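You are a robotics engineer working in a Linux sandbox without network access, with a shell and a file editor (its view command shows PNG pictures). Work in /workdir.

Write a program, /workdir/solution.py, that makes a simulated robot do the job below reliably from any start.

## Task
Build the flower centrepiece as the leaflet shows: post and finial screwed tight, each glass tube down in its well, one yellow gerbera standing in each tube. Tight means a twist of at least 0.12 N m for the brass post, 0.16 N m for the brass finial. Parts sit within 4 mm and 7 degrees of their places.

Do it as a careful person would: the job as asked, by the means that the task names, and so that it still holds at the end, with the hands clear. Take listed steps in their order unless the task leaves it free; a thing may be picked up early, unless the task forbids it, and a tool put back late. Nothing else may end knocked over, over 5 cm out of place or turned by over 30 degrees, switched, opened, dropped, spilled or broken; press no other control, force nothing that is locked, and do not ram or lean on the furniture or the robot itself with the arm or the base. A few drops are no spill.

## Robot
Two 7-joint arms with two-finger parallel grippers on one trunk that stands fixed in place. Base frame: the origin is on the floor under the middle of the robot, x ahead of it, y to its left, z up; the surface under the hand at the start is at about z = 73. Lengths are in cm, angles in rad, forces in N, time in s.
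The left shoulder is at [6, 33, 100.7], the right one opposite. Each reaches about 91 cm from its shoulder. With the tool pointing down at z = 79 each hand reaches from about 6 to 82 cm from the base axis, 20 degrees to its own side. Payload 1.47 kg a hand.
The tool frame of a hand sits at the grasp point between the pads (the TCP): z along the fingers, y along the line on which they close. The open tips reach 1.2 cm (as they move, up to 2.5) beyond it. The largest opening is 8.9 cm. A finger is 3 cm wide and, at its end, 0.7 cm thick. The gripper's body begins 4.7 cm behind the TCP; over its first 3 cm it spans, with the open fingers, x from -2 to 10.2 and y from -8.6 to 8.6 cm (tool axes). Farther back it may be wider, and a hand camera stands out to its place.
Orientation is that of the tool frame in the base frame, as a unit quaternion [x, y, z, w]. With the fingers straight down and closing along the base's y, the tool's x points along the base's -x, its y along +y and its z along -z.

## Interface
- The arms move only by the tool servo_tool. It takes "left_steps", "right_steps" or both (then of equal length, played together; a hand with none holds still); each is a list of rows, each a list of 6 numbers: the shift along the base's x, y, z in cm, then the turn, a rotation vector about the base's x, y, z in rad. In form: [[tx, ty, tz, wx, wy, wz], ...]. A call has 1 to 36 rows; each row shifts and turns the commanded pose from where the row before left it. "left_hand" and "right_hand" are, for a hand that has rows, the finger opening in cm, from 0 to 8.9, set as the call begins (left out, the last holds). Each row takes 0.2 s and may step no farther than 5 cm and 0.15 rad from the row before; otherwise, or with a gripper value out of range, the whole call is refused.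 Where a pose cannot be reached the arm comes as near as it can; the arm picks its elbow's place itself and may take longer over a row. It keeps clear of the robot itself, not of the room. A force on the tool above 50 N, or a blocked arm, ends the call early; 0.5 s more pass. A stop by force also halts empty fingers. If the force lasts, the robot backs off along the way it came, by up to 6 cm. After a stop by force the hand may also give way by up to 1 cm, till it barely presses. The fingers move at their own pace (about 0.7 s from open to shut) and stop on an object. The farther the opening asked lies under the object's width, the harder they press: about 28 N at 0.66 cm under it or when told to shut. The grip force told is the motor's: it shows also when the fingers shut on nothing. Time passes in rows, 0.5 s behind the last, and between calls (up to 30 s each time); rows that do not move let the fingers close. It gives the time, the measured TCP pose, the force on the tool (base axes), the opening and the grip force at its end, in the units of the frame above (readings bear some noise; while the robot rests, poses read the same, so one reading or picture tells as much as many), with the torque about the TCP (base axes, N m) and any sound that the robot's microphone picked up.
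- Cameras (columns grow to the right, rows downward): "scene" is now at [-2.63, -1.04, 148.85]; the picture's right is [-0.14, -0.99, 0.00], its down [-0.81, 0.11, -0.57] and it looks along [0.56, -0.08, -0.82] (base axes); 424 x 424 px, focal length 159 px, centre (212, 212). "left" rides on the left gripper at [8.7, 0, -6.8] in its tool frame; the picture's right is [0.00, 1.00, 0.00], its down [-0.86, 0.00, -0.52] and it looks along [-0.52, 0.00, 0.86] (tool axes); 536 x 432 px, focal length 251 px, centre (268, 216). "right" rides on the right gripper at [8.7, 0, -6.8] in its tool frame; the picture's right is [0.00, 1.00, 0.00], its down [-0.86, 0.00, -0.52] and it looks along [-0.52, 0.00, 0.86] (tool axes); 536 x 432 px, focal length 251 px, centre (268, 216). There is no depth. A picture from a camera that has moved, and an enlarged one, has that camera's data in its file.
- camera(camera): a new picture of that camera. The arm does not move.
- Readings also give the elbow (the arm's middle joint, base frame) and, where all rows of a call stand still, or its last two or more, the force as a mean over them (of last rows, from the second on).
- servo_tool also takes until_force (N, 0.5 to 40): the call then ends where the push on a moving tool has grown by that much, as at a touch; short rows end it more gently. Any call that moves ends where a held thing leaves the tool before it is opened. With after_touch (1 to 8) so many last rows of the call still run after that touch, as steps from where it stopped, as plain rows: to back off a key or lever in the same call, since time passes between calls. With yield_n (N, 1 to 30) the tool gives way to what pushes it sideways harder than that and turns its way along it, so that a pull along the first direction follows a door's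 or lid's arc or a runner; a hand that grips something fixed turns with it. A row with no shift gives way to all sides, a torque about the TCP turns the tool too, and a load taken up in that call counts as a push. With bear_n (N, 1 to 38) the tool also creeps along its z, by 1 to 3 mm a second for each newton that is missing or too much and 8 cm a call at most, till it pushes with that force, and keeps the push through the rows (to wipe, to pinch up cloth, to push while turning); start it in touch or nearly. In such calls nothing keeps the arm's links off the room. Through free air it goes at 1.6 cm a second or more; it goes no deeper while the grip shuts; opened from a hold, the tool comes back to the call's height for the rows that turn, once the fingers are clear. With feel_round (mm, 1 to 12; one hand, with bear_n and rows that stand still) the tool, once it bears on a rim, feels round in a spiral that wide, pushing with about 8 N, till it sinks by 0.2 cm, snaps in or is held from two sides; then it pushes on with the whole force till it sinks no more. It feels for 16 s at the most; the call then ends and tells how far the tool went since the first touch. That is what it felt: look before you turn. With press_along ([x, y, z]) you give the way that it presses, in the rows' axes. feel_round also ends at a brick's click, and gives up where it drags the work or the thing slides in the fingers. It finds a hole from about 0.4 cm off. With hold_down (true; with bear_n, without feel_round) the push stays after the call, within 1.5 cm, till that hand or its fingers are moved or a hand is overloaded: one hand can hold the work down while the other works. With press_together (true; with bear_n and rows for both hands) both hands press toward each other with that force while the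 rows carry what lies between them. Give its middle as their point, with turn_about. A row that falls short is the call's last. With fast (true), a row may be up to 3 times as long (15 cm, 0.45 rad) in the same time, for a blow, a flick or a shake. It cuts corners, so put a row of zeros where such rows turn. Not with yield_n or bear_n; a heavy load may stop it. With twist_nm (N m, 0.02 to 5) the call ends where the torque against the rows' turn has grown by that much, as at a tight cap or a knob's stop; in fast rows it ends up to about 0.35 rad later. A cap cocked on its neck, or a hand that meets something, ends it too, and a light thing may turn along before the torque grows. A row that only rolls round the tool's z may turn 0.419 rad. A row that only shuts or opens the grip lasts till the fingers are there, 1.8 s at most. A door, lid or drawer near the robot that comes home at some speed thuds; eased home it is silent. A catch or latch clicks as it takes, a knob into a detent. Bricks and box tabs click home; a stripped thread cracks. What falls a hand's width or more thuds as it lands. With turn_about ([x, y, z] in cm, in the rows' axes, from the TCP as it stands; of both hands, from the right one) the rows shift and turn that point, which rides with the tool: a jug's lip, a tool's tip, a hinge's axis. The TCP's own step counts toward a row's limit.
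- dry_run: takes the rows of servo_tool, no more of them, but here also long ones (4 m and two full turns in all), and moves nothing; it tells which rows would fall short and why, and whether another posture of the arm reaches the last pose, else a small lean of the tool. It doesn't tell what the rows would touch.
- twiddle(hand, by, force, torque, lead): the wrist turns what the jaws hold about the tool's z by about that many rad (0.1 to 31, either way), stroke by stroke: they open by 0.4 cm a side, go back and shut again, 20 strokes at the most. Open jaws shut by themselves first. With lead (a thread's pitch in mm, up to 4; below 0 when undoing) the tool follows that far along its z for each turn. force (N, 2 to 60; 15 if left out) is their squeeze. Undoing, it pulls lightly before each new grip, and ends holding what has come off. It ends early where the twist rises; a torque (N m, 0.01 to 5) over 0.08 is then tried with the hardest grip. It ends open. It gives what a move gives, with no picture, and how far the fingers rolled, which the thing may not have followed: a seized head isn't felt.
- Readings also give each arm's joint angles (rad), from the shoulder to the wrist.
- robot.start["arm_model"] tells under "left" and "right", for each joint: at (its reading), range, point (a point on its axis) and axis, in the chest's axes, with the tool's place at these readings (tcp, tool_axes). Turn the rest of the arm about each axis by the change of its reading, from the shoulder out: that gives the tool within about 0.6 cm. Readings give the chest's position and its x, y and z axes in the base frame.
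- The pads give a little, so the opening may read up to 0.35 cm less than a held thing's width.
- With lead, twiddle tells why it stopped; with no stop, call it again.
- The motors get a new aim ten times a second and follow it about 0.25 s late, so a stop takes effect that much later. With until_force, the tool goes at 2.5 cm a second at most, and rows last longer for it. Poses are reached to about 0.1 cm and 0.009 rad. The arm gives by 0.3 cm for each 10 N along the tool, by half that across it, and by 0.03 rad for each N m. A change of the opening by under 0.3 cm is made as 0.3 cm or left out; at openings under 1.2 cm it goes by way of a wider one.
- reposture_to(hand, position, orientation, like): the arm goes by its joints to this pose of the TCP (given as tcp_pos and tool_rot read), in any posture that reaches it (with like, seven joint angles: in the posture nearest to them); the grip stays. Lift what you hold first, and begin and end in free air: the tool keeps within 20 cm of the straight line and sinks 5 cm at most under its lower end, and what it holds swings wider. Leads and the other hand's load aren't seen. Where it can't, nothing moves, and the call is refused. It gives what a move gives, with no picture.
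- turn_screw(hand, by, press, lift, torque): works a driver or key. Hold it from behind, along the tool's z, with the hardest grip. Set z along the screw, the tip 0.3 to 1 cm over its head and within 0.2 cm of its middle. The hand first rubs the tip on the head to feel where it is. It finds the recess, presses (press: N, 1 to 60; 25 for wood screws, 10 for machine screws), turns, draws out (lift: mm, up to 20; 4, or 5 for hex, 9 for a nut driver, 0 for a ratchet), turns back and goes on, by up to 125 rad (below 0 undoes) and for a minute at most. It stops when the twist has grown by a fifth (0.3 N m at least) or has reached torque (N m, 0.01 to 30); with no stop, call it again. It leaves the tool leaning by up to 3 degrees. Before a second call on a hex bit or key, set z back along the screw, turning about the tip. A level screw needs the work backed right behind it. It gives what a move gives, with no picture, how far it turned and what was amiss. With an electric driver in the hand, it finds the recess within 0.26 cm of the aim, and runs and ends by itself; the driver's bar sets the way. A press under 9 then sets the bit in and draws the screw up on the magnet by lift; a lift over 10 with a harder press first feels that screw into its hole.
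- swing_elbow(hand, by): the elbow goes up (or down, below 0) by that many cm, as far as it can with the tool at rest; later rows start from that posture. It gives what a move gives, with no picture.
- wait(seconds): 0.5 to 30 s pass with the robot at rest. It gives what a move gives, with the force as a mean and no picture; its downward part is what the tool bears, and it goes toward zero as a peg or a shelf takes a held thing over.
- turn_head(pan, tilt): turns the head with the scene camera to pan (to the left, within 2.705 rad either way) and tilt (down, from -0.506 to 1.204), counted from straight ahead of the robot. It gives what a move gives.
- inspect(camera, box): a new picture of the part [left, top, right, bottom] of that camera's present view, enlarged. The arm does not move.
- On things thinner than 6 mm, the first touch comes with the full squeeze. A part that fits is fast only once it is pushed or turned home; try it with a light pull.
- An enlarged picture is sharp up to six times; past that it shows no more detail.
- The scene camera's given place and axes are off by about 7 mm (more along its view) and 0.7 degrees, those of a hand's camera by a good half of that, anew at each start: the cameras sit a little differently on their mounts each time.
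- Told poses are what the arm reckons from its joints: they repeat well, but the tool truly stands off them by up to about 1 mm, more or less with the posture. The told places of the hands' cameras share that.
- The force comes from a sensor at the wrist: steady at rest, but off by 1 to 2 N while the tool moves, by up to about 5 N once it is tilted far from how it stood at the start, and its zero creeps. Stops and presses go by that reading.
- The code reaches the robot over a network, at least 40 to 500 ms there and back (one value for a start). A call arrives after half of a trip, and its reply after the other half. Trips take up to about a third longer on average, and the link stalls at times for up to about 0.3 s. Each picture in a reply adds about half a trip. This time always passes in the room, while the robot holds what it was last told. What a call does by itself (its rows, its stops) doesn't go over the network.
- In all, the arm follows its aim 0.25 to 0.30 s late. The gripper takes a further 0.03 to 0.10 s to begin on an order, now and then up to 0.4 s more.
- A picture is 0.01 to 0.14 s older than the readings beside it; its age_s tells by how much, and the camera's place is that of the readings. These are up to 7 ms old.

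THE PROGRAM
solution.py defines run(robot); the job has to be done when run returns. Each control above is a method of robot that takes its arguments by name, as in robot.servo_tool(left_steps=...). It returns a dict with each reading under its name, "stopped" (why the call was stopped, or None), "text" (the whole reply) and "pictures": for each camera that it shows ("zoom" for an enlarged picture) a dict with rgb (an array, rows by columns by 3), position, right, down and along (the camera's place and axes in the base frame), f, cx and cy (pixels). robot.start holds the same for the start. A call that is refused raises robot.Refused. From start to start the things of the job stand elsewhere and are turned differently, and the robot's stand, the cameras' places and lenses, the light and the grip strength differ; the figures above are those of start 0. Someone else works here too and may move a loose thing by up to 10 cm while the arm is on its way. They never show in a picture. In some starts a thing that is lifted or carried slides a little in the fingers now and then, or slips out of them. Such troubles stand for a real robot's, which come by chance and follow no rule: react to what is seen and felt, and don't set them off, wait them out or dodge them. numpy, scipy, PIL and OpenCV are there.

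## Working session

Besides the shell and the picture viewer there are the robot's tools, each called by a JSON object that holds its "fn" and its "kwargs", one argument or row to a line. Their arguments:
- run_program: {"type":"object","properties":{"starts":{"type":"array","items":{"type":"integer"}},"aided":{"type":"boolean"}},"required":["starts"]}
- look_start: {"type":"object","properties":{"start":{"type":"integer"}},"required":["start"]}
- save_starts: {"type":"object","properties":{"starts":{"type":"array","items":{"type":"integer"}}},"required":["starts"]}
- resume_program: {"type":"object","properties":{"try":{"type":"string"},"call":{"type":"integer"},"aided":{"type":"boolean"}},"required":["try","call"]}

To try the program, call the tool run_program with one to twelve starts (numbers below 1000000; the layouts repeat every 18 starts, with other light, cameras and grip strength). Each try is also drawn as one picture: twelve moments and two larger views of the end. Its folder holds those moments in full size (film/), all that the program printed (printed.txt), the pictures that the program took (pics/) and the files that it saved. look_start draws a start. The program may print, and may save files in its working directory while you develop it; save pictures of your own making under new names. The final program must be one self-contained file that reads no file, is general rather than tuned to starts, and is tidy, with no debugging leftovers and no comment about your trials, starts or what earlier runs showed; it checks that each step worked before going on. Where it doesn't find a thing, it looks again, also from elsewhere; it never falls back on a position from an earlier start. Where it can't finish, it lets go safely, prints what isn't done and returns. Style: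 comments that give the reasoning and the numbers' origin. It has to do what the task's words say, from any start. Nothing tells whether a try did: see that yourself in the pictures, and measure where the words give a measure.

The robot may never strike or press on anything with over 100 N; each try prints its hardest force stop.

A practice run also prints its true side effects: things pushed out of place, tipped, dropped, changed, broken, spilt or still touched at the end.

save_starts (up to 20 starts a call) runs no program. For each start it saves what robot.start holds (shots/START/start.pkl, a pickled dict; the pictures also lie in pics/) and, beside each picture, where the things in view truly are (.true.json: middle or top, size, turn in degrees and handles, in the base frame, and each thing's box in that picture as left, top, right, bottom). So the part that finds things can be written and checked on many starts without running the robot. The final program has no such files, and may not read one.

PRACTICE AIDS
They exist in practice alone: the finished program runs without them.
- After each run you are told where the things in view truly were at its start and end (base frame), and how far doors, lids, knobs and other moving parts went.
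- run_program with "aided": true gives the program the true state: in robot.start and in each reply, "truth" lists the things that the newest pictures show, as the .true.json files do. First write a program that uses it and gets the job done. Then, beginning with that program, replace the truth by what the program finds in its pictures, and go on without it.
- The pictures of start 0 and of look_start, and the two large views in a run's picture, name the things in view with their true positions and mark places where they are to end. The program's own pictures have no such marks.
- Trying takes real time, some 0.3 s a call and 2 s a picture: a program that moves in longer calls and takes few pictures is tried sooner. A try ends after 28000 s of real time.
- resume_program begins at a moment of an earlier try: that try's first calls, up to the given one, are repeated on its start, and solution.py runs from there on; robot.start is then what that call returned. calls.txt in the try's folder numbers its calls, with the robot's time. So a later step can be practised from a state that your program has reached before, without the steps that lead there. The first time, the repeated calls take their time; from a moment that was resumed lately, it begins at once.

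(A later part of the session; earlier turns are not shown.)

```bash
cd /workdir; python3 - <<'E'
import cv2,glob,os,numpy as np
ims=[]
for s in range(118,130):
    f=sorted(glob.glob(f'runs/073_start{s}/pics/*.png'),key=lambda f:int(os.path.basename(f).split('_')[0]))[-1]
    im=cv2.resize(cv2.imread(f),(330,266)); cv2.putText(im,str(s),(5,20),0,0.7,(0,0,255),2); ims.append(im)
cv2.imwrite('view/a.png',np.vstack([np.hstack(ims[i:i+4]) for i in (0,4,8)]))
E
grep -n "" runs/073_start126/calls.txt | awk -F: '$1>150 && $1<260' | grep -n -i -E "inspect|hand.: 0.0|twiddle" | cut -c1-140 | head -20; head -c 600 runs/073_start126/calls.txt
```

```text
5:155:155 218.7 s inspect
16:166:166 231.3 s inspect
20:170:170 296.7 s twiddle
21:171:171 331.0 s twiddle
55:205:205 367.1 s inspect
60:210:210 372.4 s inspect
1 1.1 s wait
2 2.1 s servo_tool
3 5.6 s reposture_to
4 6.6 s wait
5 7.9 s servo_tool
6 11.6 s reposture_to
7 13.2 s servo_tool
8 14.2 s wait
9 14.3 s camera
10 16.0 s servo_tool
11 17.1 s wait
12 17.1 s camera
13 18.8 s servo_tool
14 19.8 s wait
15 19.9 s camera
16 21.8 s servo_tool
17 22.8 s wait
18 22.9 s camera
19 24.7 s servo_tool
20 25.8 s wait
21 25.8 s camera
22 27.5 s servo_tool
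23 28.6 s wait
24 28.6 s camera
25 30.3 s servo_tool
26 31.3 s wait
27 31.4 s camera
28 33.1 s servo_tool
29 34.1 s wait
30 34.2 s camera
31 36.0 s servo_tool
32 37.1 s wait
33 37.1 s camera
34 38.2 s servo_too
```

View /workdir/view/a.png

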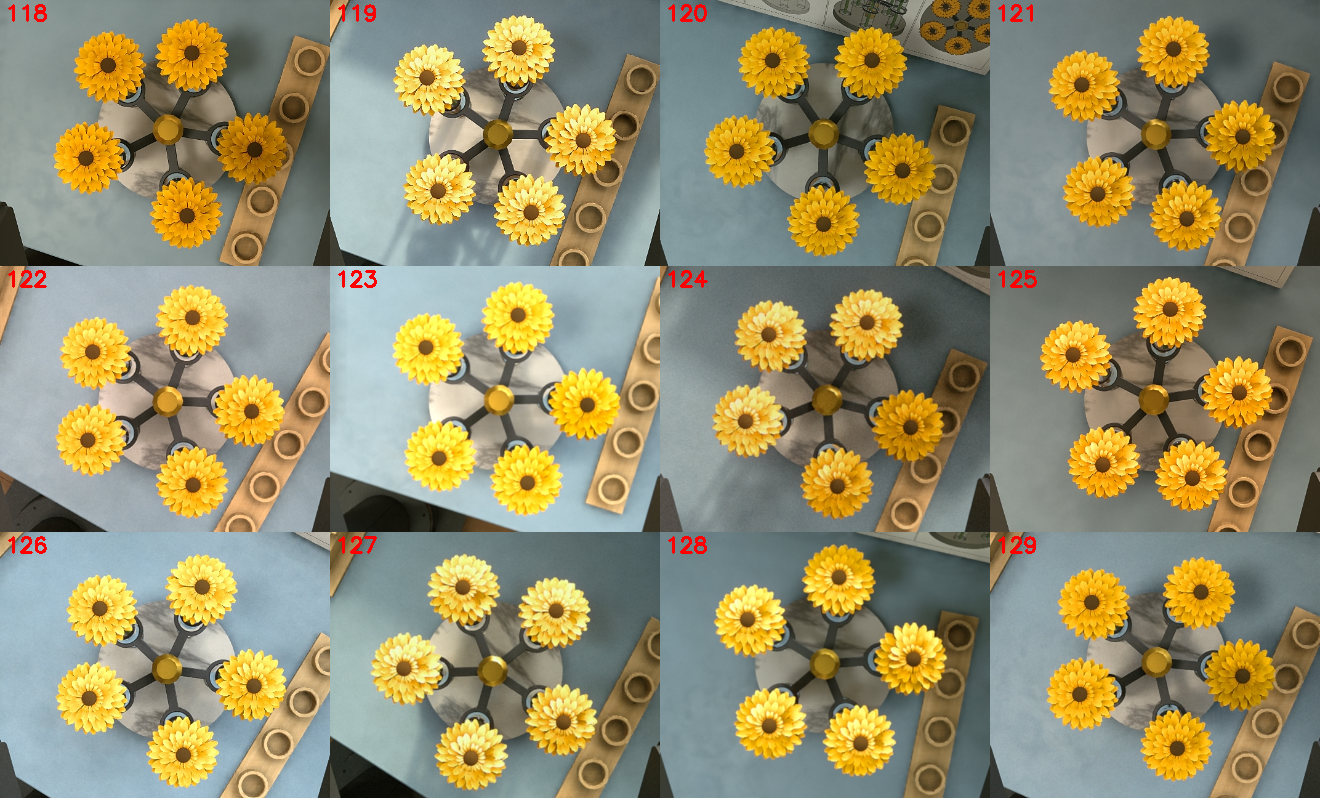

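```bash
cd /workdir; sed -n 203,222p runs/073_start126/calls.txt | tr '\n' ';'; python3 - <<'E'
import cv2,glob,os,numpy as np
F=sorted(glob.glob('runs/073_start126/pics/*.png'),key=lambda f:int(os.path.basename(f).split('_')[0]))
Z=[f for f in F if 'zoom' in f]; print([os.path.basename(f) for f in F[33:70]])
k=[i for i,f in enumerate(F) if i>33 and 'zoom' not in f][0]
sel=F[k-2:k]+[f for f in F[k:] if 'zoom' in f][5:7]
cv2.imwrite('view/a.png',np.hstack([cv2.resize(cv2.imread(f),(400,322)) for f in sel]))
E
```

```text
203 366.0 s servo_tool;204 367.0 s wait;205 367.1 s inspect;206 368.4 s servo_tool;207 370.0 s servo_tool;208 371.2 s servo_tool;209 372.3 s wait;210 372.4 s inspect;211 373.6 s servo_tool;212 375.1 s servo_tool;213 376.1 s servo_tool;214 377.3 s servo_tool;215 378.9 s servo_tool;216 380.0 s wait;217 381.1 s wait;218 382.5 s servo_tool;219 384.9 s servo_tool;220 386.7 s reposture_to;221 389.3 s servo_tool;222 390.4 s wait;['131_zoom.png', '135_zoom.png', '139_zoom.png', '145_zoom.png', '165_zoom.png', '171_zoom.png', '183_zoom.png', '195_zoom.png', '237_zoom.png', '243_zoom.png', '257_right.png', '260_right.png', '263_right.png', '266_right.png', '269_right.png', '272_right.png', '275_right.png', '279_right.png', '282_right.png', '287_left.png', '290_left.png', '293_left.png', '296_left.png', '300_left.png', '303_left.png', '306_left.png', '309_left.png', '312_left.png', '318_zoom.png', '321_zoom.png', '324_zoom.png', '327_zoom.png', '330_zoom.png', '334_zoom.png', '340_zoom.png', '351_zoom.png', '362_zoom.png']
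```

View /workdir/view/a.png

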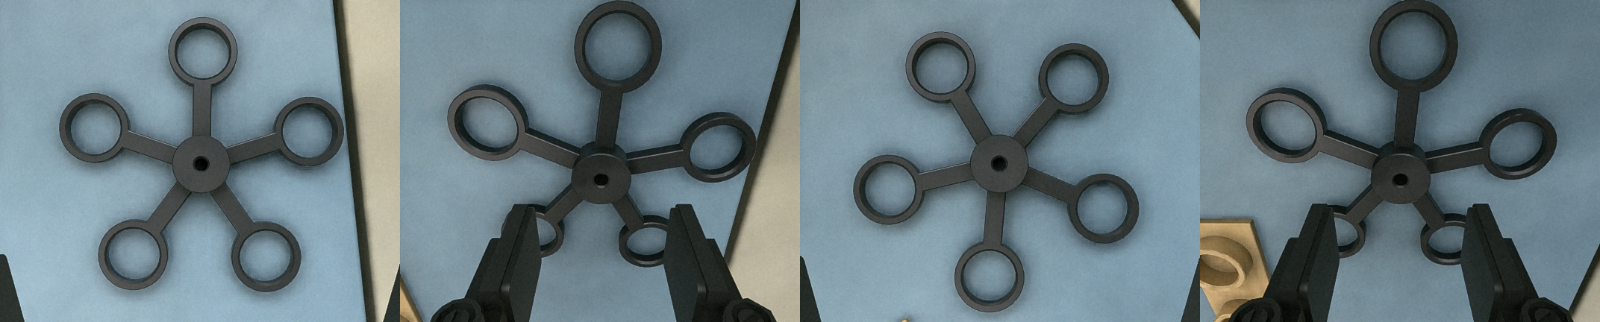

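{"fn": "run_program", "kwargs": {
  "starts": [96,97,98,99,5130,5131,5132,5133,5134,5135,5136,5137]
}}

```text
start 96: the program ran to its end; ended at 1163 s after 671 calls; force stops 0; side effects: none; picture: runs/074_start96/film.png
truly, at the start (base frame, cm): marble foot middle [50.4, -9.0, 74.5], turned -8.0 degrees; five-ring tube holder middle [64.6, -36.6, 73.8], turned 166.0 degrees; glass flower tube middle [51.0, -34.3, 78.0], turned -80.0 degrees; glass flower tube middle [33.8, -39.0, 78.0], turned -178.0 degrees; glass flower tube middle [34.1, -0.8, 78.0], turned 141.0 degrees; glass flower tube middle [31.8, -28.7, 78.0], turned -107.0 degrees; glass flower tube middle [37.0, -16.3, 78.0], turned 123.0 degrees; yellow silk gerbera middle [35.3, 16.0, 75.9], turned -68.0 degrees; yellow silk gerbera middle [40.1, 22.6, 75.9], turned 112.0 degrees; yellow silk gerbera middle [46.2, 17.3, 75.9], turned -68.0 degrees; yellow silk gerbera middle [51.0, 23.9, 75.9], turned 112.0 degrees; yellow silk gerbera middle [57.2, 18.6, 75.9], turned -68.0 degrees; brass post middle [40.9, -44.6, 74.1], turned 119.0 degrees; brass finial middle [39.2, -35.9, 74.4], turned -91.0 degrees; wooden flower rest middle [45.9, 20.3, 74.6], turned -83.0 degrees; wooden tube stand middle [49.0, -22.8, 73.8], turned -90.0 degrees
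truly, at the end (base frame, cm): marble foot middle [50.3, -9.0, 74.5], turned -8.0 degrees; five-ring tube holder middle [49.8, -8.6, 81.1], turned 136.0 degrees; glass flower tube middle [45.0, -11.9, 79.0], turned -80.0 degrees; glass flower tube middle [56.2, -9.9, 79.0], turned -173.0 degrees; glass flower tube middle [45.9, -4.8, 79.0], turned 140.0 degrees; glass flower tube middle [51.3, -14.9, 79.0], turned -107.0 degrees; glass flower tube middle [52.9, -3.6, 79.0], turned 152.0 degrees; yellow silk gerbera middle [53.1, -3.0, 82.6], turned -30.0 degrees; yellow silk gerbera middle [45.3, -4.9, 82.6], turned -51.0 degrees; yellow silk gerbera middle [56.8, -9.7, 82.6], turned -60.0 degrees; yellow silk gerbera middle [44.5, -12.2, 82.6], turned -40.0 degrees; yellow silk gerbera middle [51.4, -15.5, 82.6], turned -35.0 degrees; brass post middle [50.3, -9.0, 78.9], turned -141.0 degrees; brass finial middle [50.3, -9.0, 83.3], turned -170.0 degrees; crank knob middle [37.5, 42.0, 74.7], turned -90.0 degrees; spinner crank middle [37.5, 51.9, 74.4], turned -90.0 degrees
The centrepiece is built.

start 97: the program ran to its end; ended at 1606 s after 788 calls; force stops 0; side effects: none; picture: runs/074_start97/film.png
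truly, at the start (base frame, cm): marble foot middle [55.7, -22.4, 74.5], turned 7.0 degrees; five-ring tube holder middle [68.9, -53.8, 73.8], turned -3.0 degrees; glass flower tube middle [38.9, -19.8, 78.0], turned -11.0 degrees; glass flower tube middle [42.3, -54.7, 78.0], turned -106.0 degrees; glass flower tube middle [57.7, -43.1, 78.5], turned -75.0 degrees; glass flower tube middle [40.2, -30.5, 78.0], turned 16.0 degrees; glass flower tube middle [69.3, -30.0, 78.0], turned 41.0 degrees; yellow silk gerbera middle [46.8, 1.8, 75.9], turned -81.0 degrees; yellow silk gerbera middle [53.0, 7.0, 75.9], turned 99.0 degrees; yellow silk gerbera middle [57.7, 0.4, 75.9], turned -81.0 degrees; yellow silk gerbera middle [63.9, 5.7, 75.9], turned 99.0 degrees; yellow silk gerbera middle [68.6, -0.9, 75.9], turned -81.0 degrees; brass post middle [52.8, -54.0, 74.1], turned -165.0 degrees; brass finial middle [35.9, -43.2, 74.4], turned -30.0 degrees; wooden tube stand middle [54.7, -40.7, 73.8], turned -95.0 degrees; wooden flower rest middle [58.1, 3.4, 74.6], turned -97.0 degrees
truly, at the end (base frame, cm): marble foot middle [55.6, -22.4, 74.5], turned 7.0 degrees; five-ring tube holder middle [56.2, -22.3, 81.1], turned 6.0 degrees; glass flower tube middle [56.8, -16.5, 79.0], turned -11.0 degrees; glass flower tube middle [58.2, -27.9, 79.0], turned -136.0 degrees; glass flower tube middle [51.2, -26.5, 79.0], turned -75.0 degrees; glass flower tube middle [50.4, -19.5, 79.0], turned 16.0 degrees; glass flower tube middle [61.6, -21.8, 79.0], turned 41.0 degrees; yellow silk gerbera middle [50.8, -27.0, 82.6], turned -45.0 degrees; yellow silk gerbera middle [50.0, -19.9, 82.6], turned -44.0 degrees; yellow silk gerbera middle [58.3, -28.5, 82.6], turned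 -22.0 degrees; yellow silk gerbera middle [57.1, -16.1, 82.6], turned -35.0 degrees; yellow silk gerbera middle [62.2, -21.7, 82.6], turned -78.0 degrees; brass post middle [55.6, -22.4, 78.9], turned 168.0 degrees; brass finial middle [55.6, -22.4, 83.3], turned -66.0 degrees; brake button middle [41.5, 46.0, 74.2], turned -90.0 degrees; spinner crank middle [42.5, 36.9, 74.4], turned -90.0 degrees
Setback: the holder slipped out of the fingers.
The centrepiece is built.

start 98: the program ran to its end; ended at 1639 s after 780 calls; force stops 0; side effects: none; picture: runs/074_start98/film.png
truly, at the start (base frame, cm): marble foot middle [58.4, -15.7, 74.5], turned -1.0 degrees; five-ring tube holder middle [66.8, -46.0, 73.8], turned 172.0 degrees; glass flower tube middle [35.6, -52.0, 78.0], turned -133.0 degrees; glass flower tube middle [37.3, -41.7, 78.0], turned -35.0 degrees; glass flower tube middle [51.1, -43.2, 78.0], turned -9.0 degrees; glass flower tube middle [70.9, -11.6, 78.0], turned -166.0 degrees; glass flower tube middle [41.6, -19.8, 78.0], turned -53.0 degrees; yellow silk gerbera middle [43.1, 1.7, 75.9], turned -67.0 degrees; yellow silk gerbera middle [47.8, 8.3, 75.9], turned 113.0 degrees; yellow silk gerbera middle [54.0, 3.1, 75.9], turned -67.0 degrees; yellow silk gerbera middle [58.7, 9.6, 75.9], turned 113.0 degrees; yellow silk gerbera middle [64.9, 4.4, 75.9], turned -67.0 degrees; brass post middle [33.7, -36.8, 74.1], turned 176.0 degrees; brass finial middle [42.9, -45.2, 74.4], turned 174.0 degrees; wooden flower rest middle [53.7, 6.0, 74.6], turned -83.0 degrees; wooden tube stand middle [54.0, -32.8, 73.8], turned -90.0 degrees
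truly, at the end (base frame, cm): marble foot middle [58.4, -15.8, 74.5], turned -2.0 degrees; five-ring tube holder middle [58.0, -15.5, 81.1], turned 142.0 degrees; glass flower tube middle [60.1, -21.6, 79.0], turned -163.0 degrees; glass flower tube middle [53.4, -19.2, 79.0], turned -35.0 degrees; glass flower tube middle [53.7, -12.1, 79.0], turned -9.0 degrees; glass flower tube middle [64.4, -15.9, 79.0], turned -166.0 degrees; glass flower tube middle [60.4, -10.1, 79.0], turned -23.0 degrees; yellow silk gerbera middle [52.9, -19.5, 82.6], turned -39.0 degrees; yellow silk gerbera middle [53.7, -11.5, 82.6], turned -35.0 degrees; yellow silk gerbera middle [60.0, -22.2, 82.6], turned -15.0 degrees; yellow silk gerbera middle [60.6, -9.5, 82.6], turned -30.0 degrees; yellow silk gerbera middle [65.0, -16.0, 82.6], turned -81.0 degrees; brass finial middle [58.4, -15.8, 83.3], turned 105.0 degrees; crank knob middle [42.5, 32.0, 74.7], turned -90.0 degrees; spinner crank middle [42.5, 41.9, 74.4], turned -90.0 degrees; brake button middle [41.5, 51.0, 74.2], turned -90.0 degrees
The centrepiece is built.

start 99: the program ran to its end; ended at 1880 s after 882 calls; force stops 0; side effects: none; picture: runs/074_start99/film.png
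truly, at the start (base frame, cm): marble foot middle [52.4, -12.6, 74.5], turned 94.0 degrees; five-ring tube holder middle [48.6, -51.9, 73.8], turned -136.0 degrees; glass flower tube middle [32.3, -34.8, 78.0], turned -95.0 degrees; glass flower tube middle [31.3, -28.3, 78.0], turned -19.0 degrees; glass flower tube middle [65.0, -19.2, 78.0], turned 127.0 degrees; glass flower tube middle [36.0, -4.2, 78.0], turned 47.0 degrees; glass flower tube middle [49.4, -32.3, 78.0], turned -3.0 degrees; yellow silk gerbera middle [39.1, 14.0, 75.9], turned -87.0 degrees; yellow silk gerbera middle [45.7, 18.6, 75.9], turned 93.0 degrees; yellow silk gerbera middle [49.8, 11.6, 75.9], turned -87.0 degrees; yellow silk gerbera middle [56.5, 16.3, 75.9], turned 93.0 degrees; yellow silk gerbera middle [60.6, 9.3, 75.9], turned -87.0 degrees; brass post middle [45.0, -38.3, 74.1], turned 167.0 degrees; brass finial middle [35.2, -18.9, 74.4], turned 159.0 degrees; wooden tube stand middle [49.0, -27.8, 73.8], turned -90.0 degrees; wooden flower rest middle [50.5, 14.5, 74.6], turned -102.0 degrees
truly, at the end (base frame, cm): marble foot middle [52.4, -12.8, 74.5], turned 94.0 degrees; five-ring tube holder middle [52.1, -13.2, 81.1], turned -123.0 degrees; glass flower tube middle [56.2, -17.4, 79.0], turned -110.0 degrees; glass flower tube middle [49.1, -17.8, 79.0], turned -4.0 degrees; glass flower tube middle [58.0, -10.6, 79.0], turned 127.0 degrees; glass flower tube middle [52.1, -6.8, 79.0], turned 47.0 degrees; glass flower tube middle [46.6, -11.2, 79.0], turned -3.0 degrees; yellow silk gerbera middle [48.8, -18.3, 82.6], turned -40.0 degrees; yellow silk gerbera middle [46.1, -11.5, 82.6], turned -34.0 degrees; yellow silk gerbera middle [58.4, -10.2, 82.6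], turned -30.0 degrees; yellow silk gerbera middle [52.2, -6.2, 82.6], turned -31.0 degrees; yellow silk gerbera middle [56.8, -17.6, 82.6], turned -90.0 degrees; brass post middle [52.4, -12.8, 78.9], turned 91.0 degrees; brass finial middle [52.4, -12.8, 83.3], turned 123.0 degrees; crank knob middle [37.5, 37.0, 74.7], turned -90.0 degrees; spinner crank middle [37.5, 46.9, 74.4], turned -90.0 degrees
Setback: the post is not where it was.
The centrepiece is built.

start 5130: the program ran to its end; ended at 2071 s after 1242 calls; force stops 0; side effects: none; picture: runs/074_start5130/film.png
truly, at the start (base frame, cm): marble foot middle [49.5, -6.4, 74.5], turned 6.0 degrees; five-ring tube holder middle [61.9, -39.1, 73.8], turned -151.0 degrees; glass flower tube middle [42.0, -30.4, 78.0], turned -15.0 degrees; glass flower tube middle [36.4, -14.8, 78.0], turned -39.0 degrees; glass flower tube middle [33.1, -2.3, 78.0], turned 4.0 degrees; glass flower tube middle [33.2, -28.6, 78.0], turned -178.0 degrees; glass flower tube middle [62.5, -8.7, 78.0], turned 22.0 degrees; yellow silk gerbera middle [42.8, 19.8, 75.9], turned -86.0 degrees; yellow silk gerbera middle [49.4, 24.5, 75.9], turned 94.0 degrees; yellow silk gerbera middle [53.6, 17.5, 75.9], turned -86.0 degrees; yellow silk gerbera middle [60.1, 22.3, 75.9], turned 94.0 degrees; yellow silk gerbera middle [64.3, 15.3, 75.9], turned -86.0 degrees; brass post middle [41.1, -38.1, 74.1], turned -136.0 degrees; brass finial middle [32.7, -39.3, 74.4], turned 166.0 degrees; wooden flower rest middle [54.2, 20.5, 74.6], turned -102.0 degrees; wooden tube stand middle [49.0, -22.8, 73.8], turned -90.0 degrees
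truly, at the end (base frame, cm): marble foot middle [49.5, -6.4, 74.5], turned 5.0 degrees; five-ring tube holder middle [49.1, -6.8, 81.1], turned -139.0 degrees; glass flower tube middle [44.4, -3.4, 79.0], turned -14.0 degrees; glass flower tube middle [50.9, -0.6, 79.0], turned -10.0 degrees; glass flower tube middle [39.5, -9.4, 1.3], turned -130.0 degrees; glass flower tube middle [45.0, -10.3, 79.0], turned -179.0 degrees; glass flower tube middle [55.5, -5.8, 79.0], turned 22.0 degrees; yellow silk gerbera middle [42.8, 19.8, 75.9], turned -86.0 degrees; yellow silk gerbera middle [49.4, 24.5, 75.9], turned 94.0 degrees; yellow silk gerbera middle [53.6, 17.5, 75.9], turned -86.0 degrees; yellow silk gerbera middle [60.1, 22.3, 75.9], turned 94.0 degrees; yellow silk gerbera middle [64.3, 15.3, 75.9], turned -86.0 degrees; brass post middle [49.5, -6.4, 78.9], turned -105.0 degrees; brass finial middle [49.5, -6.4, 83.3], turned 131.0 degrees; crank knob middle [37.5, 42.0, 74.7], turned -90.0 degrees; spinner crank middle [37.5, 51.9, 74.4], turned -90.0 degrees
Setback: the post slipped out of the fingers.
Setback: the post slipped out of the fingers.
Setback: the tube slipped out of the fingers.
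Setback: no loose tube is to be seen.
Setback: no loose tube is to be seen.
Setback: no loose tube is to be seen.
Setback: no loose tube is to be seen.
Setback: no loose tube is to be seen.
Not done: tube 5, flower 1, flower 2, flower 3, flower 4, flower 5, last look.

start 5131: the program ran to its end; ended at 1552 s after 827 calls; force stops 0; side effects: none; picture: runs/074_start5131/film.png
truly, at the start (base frame, cm): marble foot middle [46.1, -7.5, 74.5], turned -19.0 degrees; five-ring tube holder middle [57.1, -43.8, 73.8], turned -171.0 degrees; glass flower tube middle [68.0, -23.3, 74.3], turned -80.0 degrees; glass flower tube middle [32.8, 7.7, 78.0], turned -150.0 degrees; glass flower tube middle [59.7, -9.1, 78.0], turned 179.0 degrees; glass flower tube middle [35.2, -34.2, 78.0], turned -126.0 degrees; glass flower tube middle [68.4, -10.6, 78.0], turned -103.0 degrees; yellow silk gerbera middle [45.5, 14.0, 75.9], turned -69.0 degrees; yellow silk gerbera middle [50.4, 20.4, 75.9], turned 111.0 degrees; yellow silk gerbera middle [56.5, 15.1, 75.9], turned -69.0 degrees; yellow silk gerbera middle [61.4, 21.5, 75.9], turned 111.0 degrees; yellow silk gerbera middle [67.4, 16.1, 75.9], turned -69.0 degrees; brass post middle [34.7, -39.0, 74.1], turned 175.0 degrees; brass finial middle [44.9, -34.4, 74.4], turned 103.0 degrees; wooden tube stand middle [48.2, -24.1, 73.8], turned -86.0 degrees; wooden flower rest middle [56.2, 18.0, 74.6], turned -84.0 degrees
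truly, at the end (base frame, cm): marble foot middle [46.0, -7.6, 74.5], turned -19.0 degrees; five-ring tube holder middle [45.4, -7.7, 81.1], turned -163.0 degrees; glass flower tube middle [51.7, -9.5, 79.0], turned 165.0 degrees; glass flower tube middle [42.6, -2.7, 79.0], turned -165.0 degrees; glass flower tube middle [49.6, -2.8, 79.0], turned -166.0 degrees; glass flower tube middle [45.9, -13.6, 79.0], turned -126.0 degrees; glass flower tube middle [40.3, -9.4, 79.0], turned -103.0 degrees; yellow silk gerbera middle [52.3, -9.4, 82.6], turned -61.0 degrees; yellow silk gerbera middle [39.8, -9.7, 82.6], turned -35.0 degrees; yellow silk gerbera middle [45.7, -14.1, 82.6], turned -41.0 degrees; yellow silk gerbera middle [42.5, -2.1, 82.6], turned -29.0 degrees; yellow silk gerbera middle [50.0, -2.5, 82.6], turned -76.0 degrees; brass post middle [46.0, -7.6, 78.9], turned -34.0 degrees; brass finial middle [46.0, -7.6, 83.3], turned 68.0 degrees; crank knob middle [37.5, 42.0, 74.7], turned -90.0 degrees; spinner crank middle [37.5, 51.9, 74.4], turned -90.0 degrees
The centrepiece is built.

start 5132: the program ran to its end; ended at 1386 s after 778 calls; force stops 0; side effects: none; picture: runs/074_start5132/film.png
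truly, at the start (base frame, cm): marble foot middle [59.4, -22.2, 74.5], turned -2.0 degrees; five-ring tube holder middle [63.7, -51.5, 73.8], turned 2.0 degrees; glass flower tube middle [45.3, -21.0, 78.0], turned -86.0 degrees; glass flower tube middle [51.5, -50.4, 78.0], turned -110.0 degrees; glass flower tube middle [72.2, -39.6, 78.0], turned -71.0 degrees; glass flower tube middle [44.7, -54.2, 78.0], turned -43.0 degrees; glass flower tube middle [51.1, -56.3, 78.0], turned 137.0 degrees; yellow silk gerbera middle [44.4, -1.7, 75.9], turned -60.0 degrees; yellow silk gerbera middle [48.2, 5.4, 75.9], turned 120.0 degrees; yellow silk gerbera middle [55.1, 1.0, 75.9], turned -60.0 degrees; yellow silk gerbera middle [58.9, 8.2, 75.9], turned 120.0 degrees; yellow silk gerbera middle [65.7, 3.8, 75.9], turned -60.0 degrees; brass post middle [34.1, -37.1, 74.1], turned 137.0 degrees; brass finial middle [49.9, -44.3, 74.4], turned 60.0 degrees; wooden tube stand middle [54.0, -37.8, 73.8], turned -90.0 degrees; wooden flower rest middle [54.3, 3.9, 74.6], turned -75.0 degrees
truly, at the end (base frame, cm): marble foot middle [59.4, -22.2, 74.5], turned -2.0 degrees; five-ring tube holder middle [60.1, -22.2, 81.1], turned -1.0 degrees; glass flower tube middle [61.5, -16.5, 79.0], turned -56.0 degrees; glass flower tube middle [54.5, -25.6, 79.0], turned -65.0 degrees; glass flower tube middle [54.7, -18.6, 79.0], turned -71.0 degrees; glass flower tube middle [65.4, -22.4, 79.0], turned -44.0 degrees; glass flower tube middle [61.1, -28.0, 79.0], turned 107.0 degrees; yellow silk gerbera middle [65.9, -22.1, 82.6], turned -39.0 degrees; yellow silk gerbera middle [61.7, -16.0, 82.6], turned -40.0 degrees; yellow silk gerbera middle [61.0, -28.6, 82.6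], turned -1.0 degrees; yellow silk gerbera middle [54.2, -18.7, 82.6], turned -42.0 degrees; yellow silk gerbera middle [54.0, -25.9, 82.6], turned -59.0 degrees; brass finial middle [59.4, -22.2, 83.3], turned -47.0 degrees; brake button middle [41.5, 46.0, 74.2], turned -90.0 degrees; spinner crank middle [42.5, 36.9, 74.4], turned -90.0 degrees; crank knob middle [42.5, 27.0, 74.7], turned -90.0 degrees
The centrepiece is built.

start 5133: the program ran to its end; ended at 1444 s after 833 calls; force stops 0; side effects: none; picture: runs/074_start5133/film.png
truly, at the start (base frame, cm): marble foot middle [50.3, -12.3, 74.5], turned 1.0 degrees; five-ring tube holder middle [58.5, -41.3, 73.8], turned 111.0 degrees; glass flower tube middle [33.6, -18.9, 78.0], turned 64.0 degrees; glass flower tube middle [64.0, -20.4, 78.0], turned 2.0 degrees; glass flower tube middle [32.8, -11.6, 78.0], turned 35.0 degrees; glass flower tube middle [43.4, -48.0, 78.0], turned 150.0 degrees; glass flower tube middle [66.5, -13.7, 78.0], turned 97.0 degrees; yellow silk gerbera middle [35.6, 10.6, 75.9], turned -80.0 degrees; yellow silk gerbera middle [41.6, 16.0, 75.9], turned 100.0 degrees; yellow silk gerbera middle [46.5, 9.6, 75.9], turned -80.0 degrees; yellow silk gerbera middle [52.5, 15.0, 75.9], turned 100.0 degrees; yellow silk gerbera middle [57.5, 8.6, 75.9], turned -80.0 degrees; brass post middle [37.7, -3.9, 74.1], turned -50.0 degrees; brass finial middle [38.6, -35.0, 74.4], turned 39.0 degrees; wooden flower rest middle [46.8, 12.5, 74.6], turned -95.0 degrees; wooden tube stand middle [49.0, -27.8, 73.8], turned -90.0 degrees
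truly, at the end (base frame, cm): marble foot middle [50.3, -12.4, 74.5], turned 0.0 degrees; five-ring tube holder middle [49.8, -12.1, 81.1], turned 144.0 degrees; glass flower tube middle [45.4, -15.9, 79.0], turned 64.0 degrees; glass flower tube middle [56.3, -12.3, 79.0], turned 2.0 degrees; glass flower tube middle [45.4, -8.9, 79.0], turned 42.0 degrees; glass flower tube middle [52.1, -18.1, 79.0], turned 120.0 degrees; glass flower tube middle [52.0, -6.7, 79.0], turned 127.0 degrees; yellow silk gerbera middle [45.0, -16.4, 82.6], turned -40.0 degrees; yellow silk gerbera middle [44.8, -9.1, 82.6], turned -50.0 degrees; yellow silk gerbera middle [56.8, -12.2, 82.6], turned -65.0 degrees; yellow silk gerbera middle [52.4, -6.2, 82.6], turned -30.0 degrees; yellow silk gerbera middle [52.1, -18.6, 82.6], turned -17.0 degrees; brass post middle [50.3, -12.4, 78.9], turned 16.0 degrees; brass finial middle [50.3, -12.4, 83.3], turned 5.0 degrees; crank knob middle [37.5, 37.0, 74.7], turned -90.0 degrees; spinner crank middle [37.5, 46.9, 74.4], turned -90.0 degrees
Setback: the post slipped out of the fingers.
The centrepiece is built.

start 5134: the program ran to its end; ended at 1360 s after 808 calls; force stops 0; side effects: none; picture: runs/074_start5134/film.png
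truly, at the start (base frame, cm): marble foot middle [48.4, -12.7, 74.5], turned -7.0 degrees; five-ring tube holder middle [53.0, -47.0, 73.8], turned 177.0 degrees; glass flower tube middle [34.5, -41.2, 78.0], turned 87.0 degrees; glass flower tube middle [35.3, -5.3, 78.0], turned -81.0 degrees; glass flower tube middle [33.9, -19.8, 78.0], turned -137.0 degrees; glass flower tube middle [69.9, -46.3, 78.0], turned 21.0 degrees; glass flower tube middle [61.3, -8.3, 78.0], turned 72.0 degrees; yellow silk gerbera middle [34.4, 10.0, 75.9], turned -70.0 degrees; yellow silk gerbera middle [39.4, 16.4, 75.9], turned 110.0 degrees; yellow silk gerbera middle [45.3, 10.9, 75.9], turned -70.0 degrees; yellow silk gerbera middle [50.4, 17.2, 75.9], turned 110.0 degrees; yellow silk gerbera middle [56.3, 11.7, 75.9], turned -70.0 degrees; brass post middle [42.0, -43.6, 74.1], turned 98.0 degrees; brass finial middle [35.9, -34.7, 74.4], turned 145.0 degrees; wooden flower rest middle [45.1, 13.8, 74.6], turned -86.0 degrees; wooden tube stand middle [49.0, -27.8, 73.8], turned -90.0 degrees
truly, at the end (base frame, cm): marble foot middle [48.4, -12.7, 74.5], turned -7.0 degrees; five-ring tube holder middle [47.9, -13.0, 81.1], turned -152.0 degrees; glass flower tube middle [49.6, -18.6, 79.0], turned 86.0 degrees; glass flower tube middle [44.0, -8.5, 79.0], turned -80.0 degrees; glass flower tube middle [43.2, -15.6, 79.0], turned -137.0 degrees; glass flower tube middle [54.3, -13.6, 79.0], turned 20.0 degrees; glass flower tube middle [50.9, -7.3, 79.0], turned 12.0 degrees; yellow silk gerbera middle [42.7, -15.8, 82.5], turned -70.0 degrees; yellow silk gerbera middle [43.4, -8.6, 82.6], turned -50.0 degrees; yellow silk gerbera middle [49.5, -19.2, 82.6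], turned -34.0 degrees; yellow silk gerbera middle [51.2, -6.8, 82.6], turned -29.0 degrees; yellow silk gerbera middle [54.9, -13.5, 82.6], turned -75.0 degrees; brass post middle [48.4, -12.7, 78.9], turned 15.0 degrees; brass finial middle [48.4, -12.7, 83.3], turned 54.0 degrees; crank knob middle [37.5, 37.0, 74.7], turned -90.0 degrees; spinner crank middle [37.5, 46.9, 74.4], turned -90.0 degrees
The centrepiece is built.

start 5135: the program ran to its end; ended at 1245 s after 727 calls; force stops 0; side effects: none; picture: runs/074_start5135/film.png
truly, at the start (base frame, cm): marble foot middle [54.7, -6.8, 74.5], turned -95.0 degrees; five-ring tube holder middle [63.0, -36.9, 73.8], turned 80.0 degrees; glass flower tube middle [35.4, -39.4, 78.0], turned -115.0 degrees; glass flower tube middle [69.1, -12.6, 78.0], turned 140.0 degrees; glass flower tube middle [49.5, -30.8, 78.0], turned 22.0 degrees; glass flower tube middle [71.6, -19.1, 78.0], turned -109.0 degrees; glass flower tube middle [69.6, 1.9, 78.0], turned 82.0 degrees; yellow silk gerbera middle [44.1, 17.1, 75.9], turned -74.0 degrees; yellow silk gerbera middle [49.5, 23.1, 75.9], turned 106.0 degrees; yellow silk gerbera middle [55.1, 17.2, 75.9], turned -74.0 degrees; yellow silk gerbera middle [60.5, 23.2, 75.9], turned 106.0 degrees; yellow silk gerbera middle [66.1, 17.2, 75.9], turned -74.0 degrees; brass post middle [41.2, -32.4, 74.1], turned -38.0 degrees; brass finial middle [43.4, -41.7, 74.4], turned 56.0 degrees; wooden tube stand middle [54.0, -22.8, 73.8], turned -90.0 degrees; wooden flower rest middle [55.0, 20.1, 74.6], turned -90.0 degrees
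truly, at the end (base frame, cm): marble foot middle [54.7, -6.8, 74.5], turned -96.0 degrees; five-ring tube holder middle [55.1, -6.4, 81.1], turned 48.0 degrees; glass flower tube middle [60.2, -9.2, 79.0], turned -115.0 degrees; glass flower tube middle [58.7, -2.3, 79.0], turned 139.0 degrees; glass flower tube middle [54.0, -12.8, 79.0], turned 22.0 degrees; glass flower tube middle [48.8, -8.0, 79.0], turned -108.0 degrees; glass flower tube middle [51.6, -1.6, 79.0], turned 82.0 degrees; yellow silk gerbera middle [53.8, -13.3, 82.6], turned -53.0 degrees; yellow silk gerbera middle [48.3, -8.3, 82.6], turned -34.0 degrees; yellow silk gerbera middle [60.7, -9.4, 82.6], turned -90.0 degrees; yellow silk gerbera middle [51.6, -1.0, 82.6], turned -20.0 degrees; yellow silk gerbera middle [59.2, -2.0, 82.6], turned -61.0 degrees; brass post middle [54.7, -6.8, 78.9], turned -22.0 degrees; brass finial middle [54.7, -6.8, 83.3], turned 21.0 degrees; crank knob middle [42.5, 42.0, 74.7], turned -90.0 degrees; spinner crank middle [42.5, 51.9, 74.4], turned -90.0 degrees
The centrepiece is built.

start 5136: the program ran to its end; ended at 1488 s after 851 calls; force stops 0; side effects: none; picture: runs/074_start5136/film.png
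truly, at the start (base frame, cm): marble foot middle [50.4, -9.0, 74.5], turned -8.0 degrees; five-ring tube holder middle [64.6, -36.6, 73.8], turned 166.0 degrees; glass flower tube middle [51.0, -34.3, 78.0], turned -80.0 degrees; glass flower tube middle [33.8, -39.0, 78.0], turned -178.0 degrees; glass flower tube middle [34.1, -0.8, 78.0], turned 141.0 degrees; glass flower tube middle [31.8, -28.7, 78.0], turned -107.0 degrees; glass flower tube middle [37.0, -16.3, 78.0], turned 123.0 degrees; yellow silk gerbera middle [35.3, 16.0, 75.9], turned -68.0 degrees; yellow silk gerbera middle [40.1, 22.6, 75.9], turned 112.0 degrees; yellow silk gerbera middle [46.2, 17.3, 75.9], turned -68.0 degrees; yellow silk gerbera middle [51.0, 23.9, 75.9], turned 112.0 degrees; yellow silk gerbera middle [57.2, 18.6, 75.9], turned -68.0 degrees; brass post middle [40.9, -44.6, 74.1], turned 119.0 degrees; brass finial middle [39.2, -35.9, 74.4], turned -91.0 degrees; wooden flower rest middle [45.9, 20.3, 74.6], turned -83.0 degrees; wooden tube stand middle [49.0, -22.8, 73.8], turned -90.0 degrees
truly, at the end (base frame, cm): marble foot middle [50.3, -9.0, 74.5], turned -8.0 degrees; five-ring tube holder middle [49.9, -8.7, 81.1], turned 135.0 degrees; glass flower tube middle [45.0, -11.9, 79.0], turned -80.0 degrees; glass flower tube middle [56.3, -10.0, 79.0], turned -178.0 degrees; glass flower tube middle [46.1, -4.9, 79.0], turned 141.0 degrees; glass flower tube middle [51.4, -15.0, 79.0], turned -107.0 degrees; glass flower tube middle [53.0, -3.7, 79.0], turned 138.0 degrees; yellow silk gerbera middle [51.3, -15.6, 82.6], turned -24.0 degrees; yellow silk gerbera middle [45.5, -5.0, 82.6], turned -50.0 degrees; yellow silk gerbera middle [56.8, -9.9,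 82.6], turned -60.0 degrees; yellow silk gerbera middle [44.6, -12.3, 82.6], turned -39.0 degrees; yellow silk gerbera middle [53.2, -3.1, 82.6], turned -25.0 degrees; brass post middle [50.3, -9.0, 78.9], turned -144.0 degrees; brass finial middle [50.3, -9.0, 83.3], turned -159.0 degrees; crank knob middle [37.5, 42.0, 74.7], turned -90.0 degrees; spinner crank middle [37.5, 51.9, 74.4], turned -90.0 degrees
Setback: the holder slipped out of the fingers.
The centrepiece is built.

start 5137: the program ran to its end; ended at 1435 s after 780 calls; force stops 0; side effects: none; picture: runs/074_start5137/film.png
truly, at the start (base frame, cm): marble foot middle [55.7, -22.4, 74.5], turned 7.0 degrees; five-ring tube holder middle [68.9, -53.8, 73.8], turned -3.0 degrees; glass flower tube middle [38.9, -19.8, 78.0], turned -11.0 degrees; glass flower tube middle [42.3, -54.7, 78.0], turned -106.0 degrees; glass flower tube middle [57.7, -43.1, 78.5], turned -75.0 degrees; glass flower tube middle [40.2, -30.5, 78.0], turned 16.0 degrees; glass flower tube middle [69.3, -30.0, 78.0], turned 41.0 degrees; yellow silk gerbera middle [46.8, 1.8, 75.9], turned -81.0 degrees; yellow silk gerbera middle [53.0, 7.0, 75.9], turned 99.0 degrees; yellow silk gerbera middle [57.7, 0.4, 75.9], turned -81.0 degrees; yellow silk gerbera middle [63.9, 5.7, 75.9], turned 99.0 degrees; yellow silk gerbera middle [68.6, -0.9, 75.9], turned -81.0 degrees; brass post middle [52.8, -54.0, 74.1], turned -165.0 degrees; brass finial middle [35.9, -43.2, 74.4], turned -30.0 degrees; wooden flower rest middle [58.1, 3.4, 74.6], turned -97.0 degrees; wooden tube stand middle [54.7, -40.7, 73.8], turned -95.0 degrees
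truly, at the end (base frame, cm): marble foot middle [55.7, -22.4, 74.5], turned 6.0 degrees; five-ring tube holder middle [56.2, -22.4, 81.1], turned 6.0 degrees; glass flower tube middle [57.0, -16.6, 79.0], turned -11.0 degrees; glass flower tube middle [58.1, -27.9, 79.0], turned -136.0 degrees; glass flower tube middle [51.2, -26.5, 79.0], turned -75.0 degrees; glass flower tube middle [50.5, -19.5, 79.0], turned 16.0 degrees; glass flower tube middle [61.7, -21.8, 79.0], turned 41.0 degrees; yellow silk gerbera middle [50.8, -26.9, 82.6], turned -45.0 degrees; yellow silk gerbera middle [50.0, -19.7, 82.6], turned -40.0 degrees; yellow silk gerbera middle [58.2, -28.5, 82.6], turned -27.0 degrees; yellow silk gerbera middle [57.2, -16.1, 82.6], turned -35.0 degrees; yellow silk gerbera middle [62.2, -21.5, 82.6], turned -62.0 degrees; brass finial middle [55.7, -22.4, 83.3], turned -63.0 degrees; brake button middle [41.5, 46.0, 74.2], turned -90.0 degrees; spinner crank middle [42.5, 36.9, 74.4], turned -90.0 degrees; crank knob middle [42.5, 27.0, 74.7], turned -90.0 degrees
The centrepiece is built.
```

```bash
cd /workdir && cmp solution.py final_v2.py && echo same && wc -l solution.py && python3 -m py_compile solution.py && grep -nE "open\(|pickle|truth|imwrite|\.save\(|json" solution.py; ls -d */ | head -30; ls -dt tries/* 2>/dev/null | head -15
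```

```text
same
2388 solution.py
1898:    def lay_open(self, arm, thing, taker, places):
1947:            if any(self.lay_open(helper, loose[index], arm, places) for helper in (self.left, self.right)):
1951:                    or any(self.lay_open(helper, loose[index], arm, on_the_spot) for helper in (self.right, self.left))
__pycache__/
cal/
pics/
runs/
scenes/
shots/
src/
src_bak1/
src_bak2/
src_bak3/
start0/
view/
```

```bash
cd /workdir && ls -dt runs/* | head -16; d=$(ls -dt runs/*5130* | head -1); echo $d; ls $d; cat $d/printed.txt | tail -60
```

```text
runs/074_start5130
runs/074_start99
runs/074_start5131
runs/074_start97
runs/074_start98
runs/074_start5136
runs/074_start5137
runs/074_start5132
runs/074_start5133
runs/074_start5134
runs/074_start5135
runs/074_start96
runs/073_start118
runs/073_start127
runs/073_start122
runs/073_start128
runs/074_start5130
calls.txt
film
film.png
pics
printed.txt
solution.py
Setback: the post slipped out of the fingers.
Setback: the post slipped out of the fingers.
Setback: the tube slipped out of the fingers.
Setback: no loose tube is to be seen.
Setback: no loose tube is to be seen.
Setback: no loose tube is to be seen.
Setback: no loose tube is to be seen.
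Setback: no loose tube is to be seen.
Not done: tube 5, flower 1, flower 2, flower 3, flower 4, flower 5, last look.
```

View /workdir/runs/074_start5130/film.png

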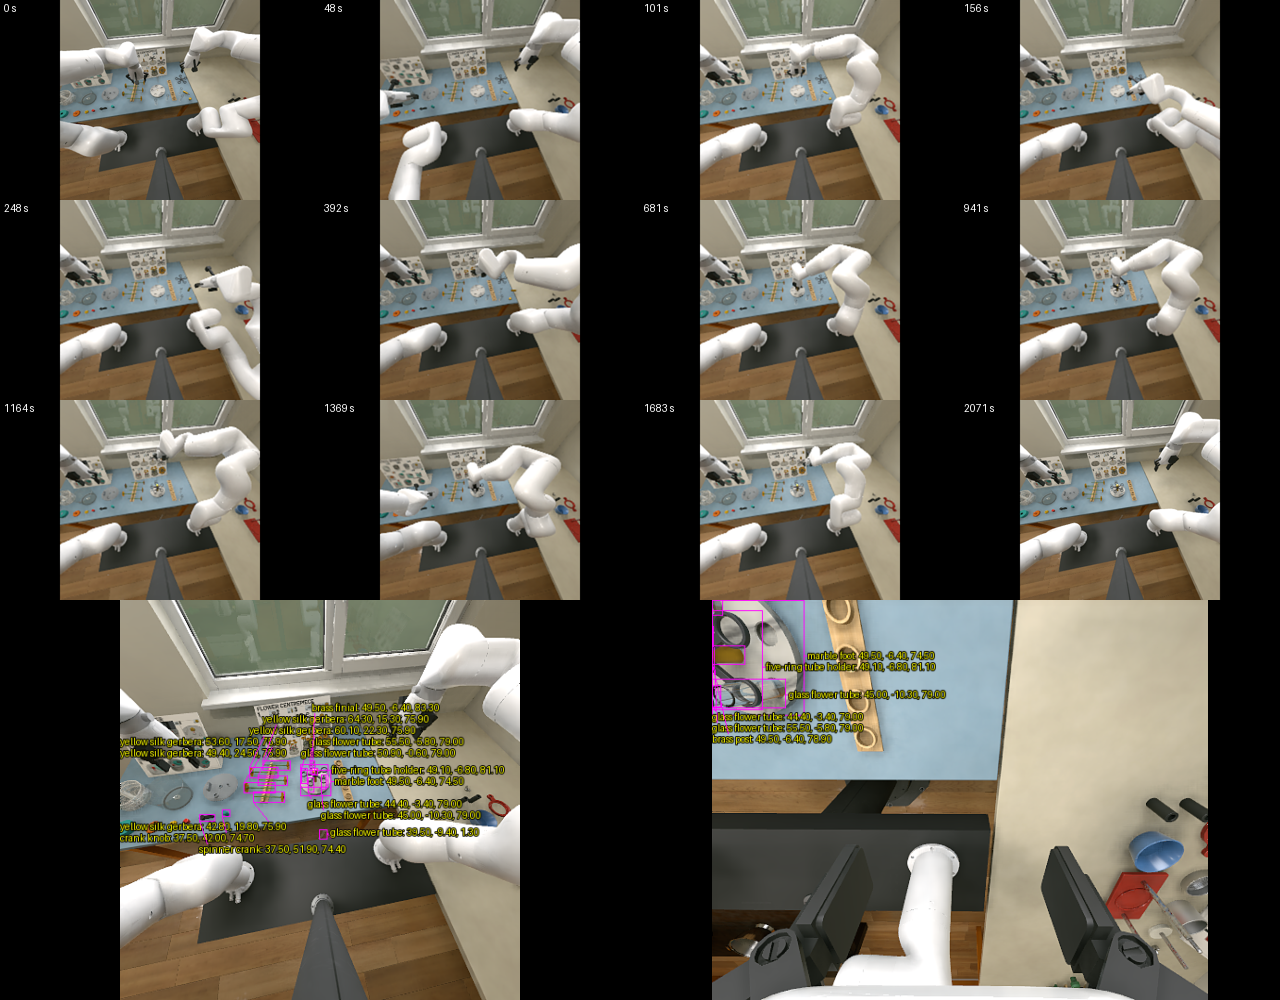

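```bash
cd /workdir && for d in runs/074_*; do echo "== $d"; cat $d/printed.txt; cmp $d/solution.py solution.py; done; wc -l runs/074_start5130/calls.txt; ls runs/074_start5130/film runs/074_start5130/pics | head -150
```

```text
== runs/074_start5130
Setback: the post slipped out of the fingers.
Setback: the post slipped out of the fingers.
Setback: the tube slipped out of the fingers.
Setback: no loose tube is to be seen.
Setback: no loose tube is to be seen.
Setback: no loose tube is to be seen.
Setback: no loose tube is to be seen.
Setback: no loose tube is to be seen.
Not done: tube 5, flower 1, flower 2, flower 3, flower 4, flower 5, last look.
== runs/074_start5131
The centrepiece is built.
== runs/074_start5132
The centrepiece is built.
== runs/074_start5133
Setback: the post slipped out of the fingers.
The centrepiece is built.
== runs/074_start5134
The centrepiece is built.
== runs/074_start5135
The centrepiece is built.
== runs/074_start5136
Setback: the holder slipped out of the fingers.
The centrepiece is built.
== runs/074_start5137
The centrepiece is built.
== runs/074_start96
The centrepiece is built.
== runs/074_start97
Setback: the holder slipped out of the fingers.
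The centrepiece is built.
== runs/074_start98
The centrepiece is built.
== runs/074_start99
Setback: the post is not where it was.
The centrepiece is built.
1242 runs/074_start5130/calls.txt
runs/074_start5130/film:
00_0s.png
01_48s.png
02_101s.png
03_156s.png
04_248s.png
05_392s.png
06_681s.png
07_941s.png
08_1164s.png
09_1369s.png
10_1683s.png
11_2071s.png

runs/074_start5130/pics:
000_left.json
000_left.png
000_right.json
000_right.png
000_scene.json
000_scene.png
011_right.json
011_right.png
015_right.json
015_right.png
018_right.json
018_right.png
022_right.json
022_right.png
025_right.json
025_right.png
029_right.json
029_right.png
033_right.json
033_right.png
036_right.json
036_right.png
040_right.json
040_right.png
046_left.json
046_left.png
049_left.json
049_left.png
053_left.json
053_left.png
056_left.json
056_left.png
060_left.json
060_left.png
063_left.json
063_left.png
067_left.json
067_left.png
070_left.json
070_left.png
074_left.json
074_left.png
080_zoom.json
080_zoom.png
083_zoom.json
083_zoom.png
087_zoom.json
087_zoom.png
091_zoom.json
091_zoom.png
095_zoom.json
095_zoom.png
1002_right.json
1002_right.png
1005_right.json
1005_right.png
1008_right.json
1008_right.png
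1011_right.json
1011_right.png
1014_right.json
1014_right.png
1019_left.json
1019_left.png
101_zoom.json
101_zoom.png
1022_left.json
1022_left.png
1025_left.json
1025_left.png
1028_left.json
1028_left.png
1031_left.json
1031_left.png
1034_left.json
1034_left.png
1037_left.json
1037_left.png
1040_left.json
1040_left.png
1043_left.json
1043_left.png
1048_zoom.json
1048_zoom.png
104_zoom.json
104_zoom.png
1053_zoom.json
1053_zoom.png
1058_zoom.json
1058_zoom.png
1061_zoom.json
1061_zoom.png
1068_zoom.json
1068_zoom.png
1073_zoom.json
1073_zoom.png
1078_zoom.json
1078_zoom.png
1083_zoom.json
1083_zoom.png
1094_right.json
1094_right.png
1097_right.json
1097_right.png
1100_right.json
1100_right.png
1103_right.json
1103_right.png
1106_right.json
1106_right.png
1109_right.json
1109_right.png
1113_right.json
1113_right.png
1116_right.json
1116_right.png
1119_right.json
1119_right.png
111_zoom.json
111_zoom.png
1124_left.json
1124_left.png
1127_left.json
1127_left.png
1130_left.json
1130_left.png
1133_left.json
1133_left.png
1136_left.json
1136_left.png
1139_left.json
1139_left.png
1142_left.json
1142_left.png
1145_left.json
```

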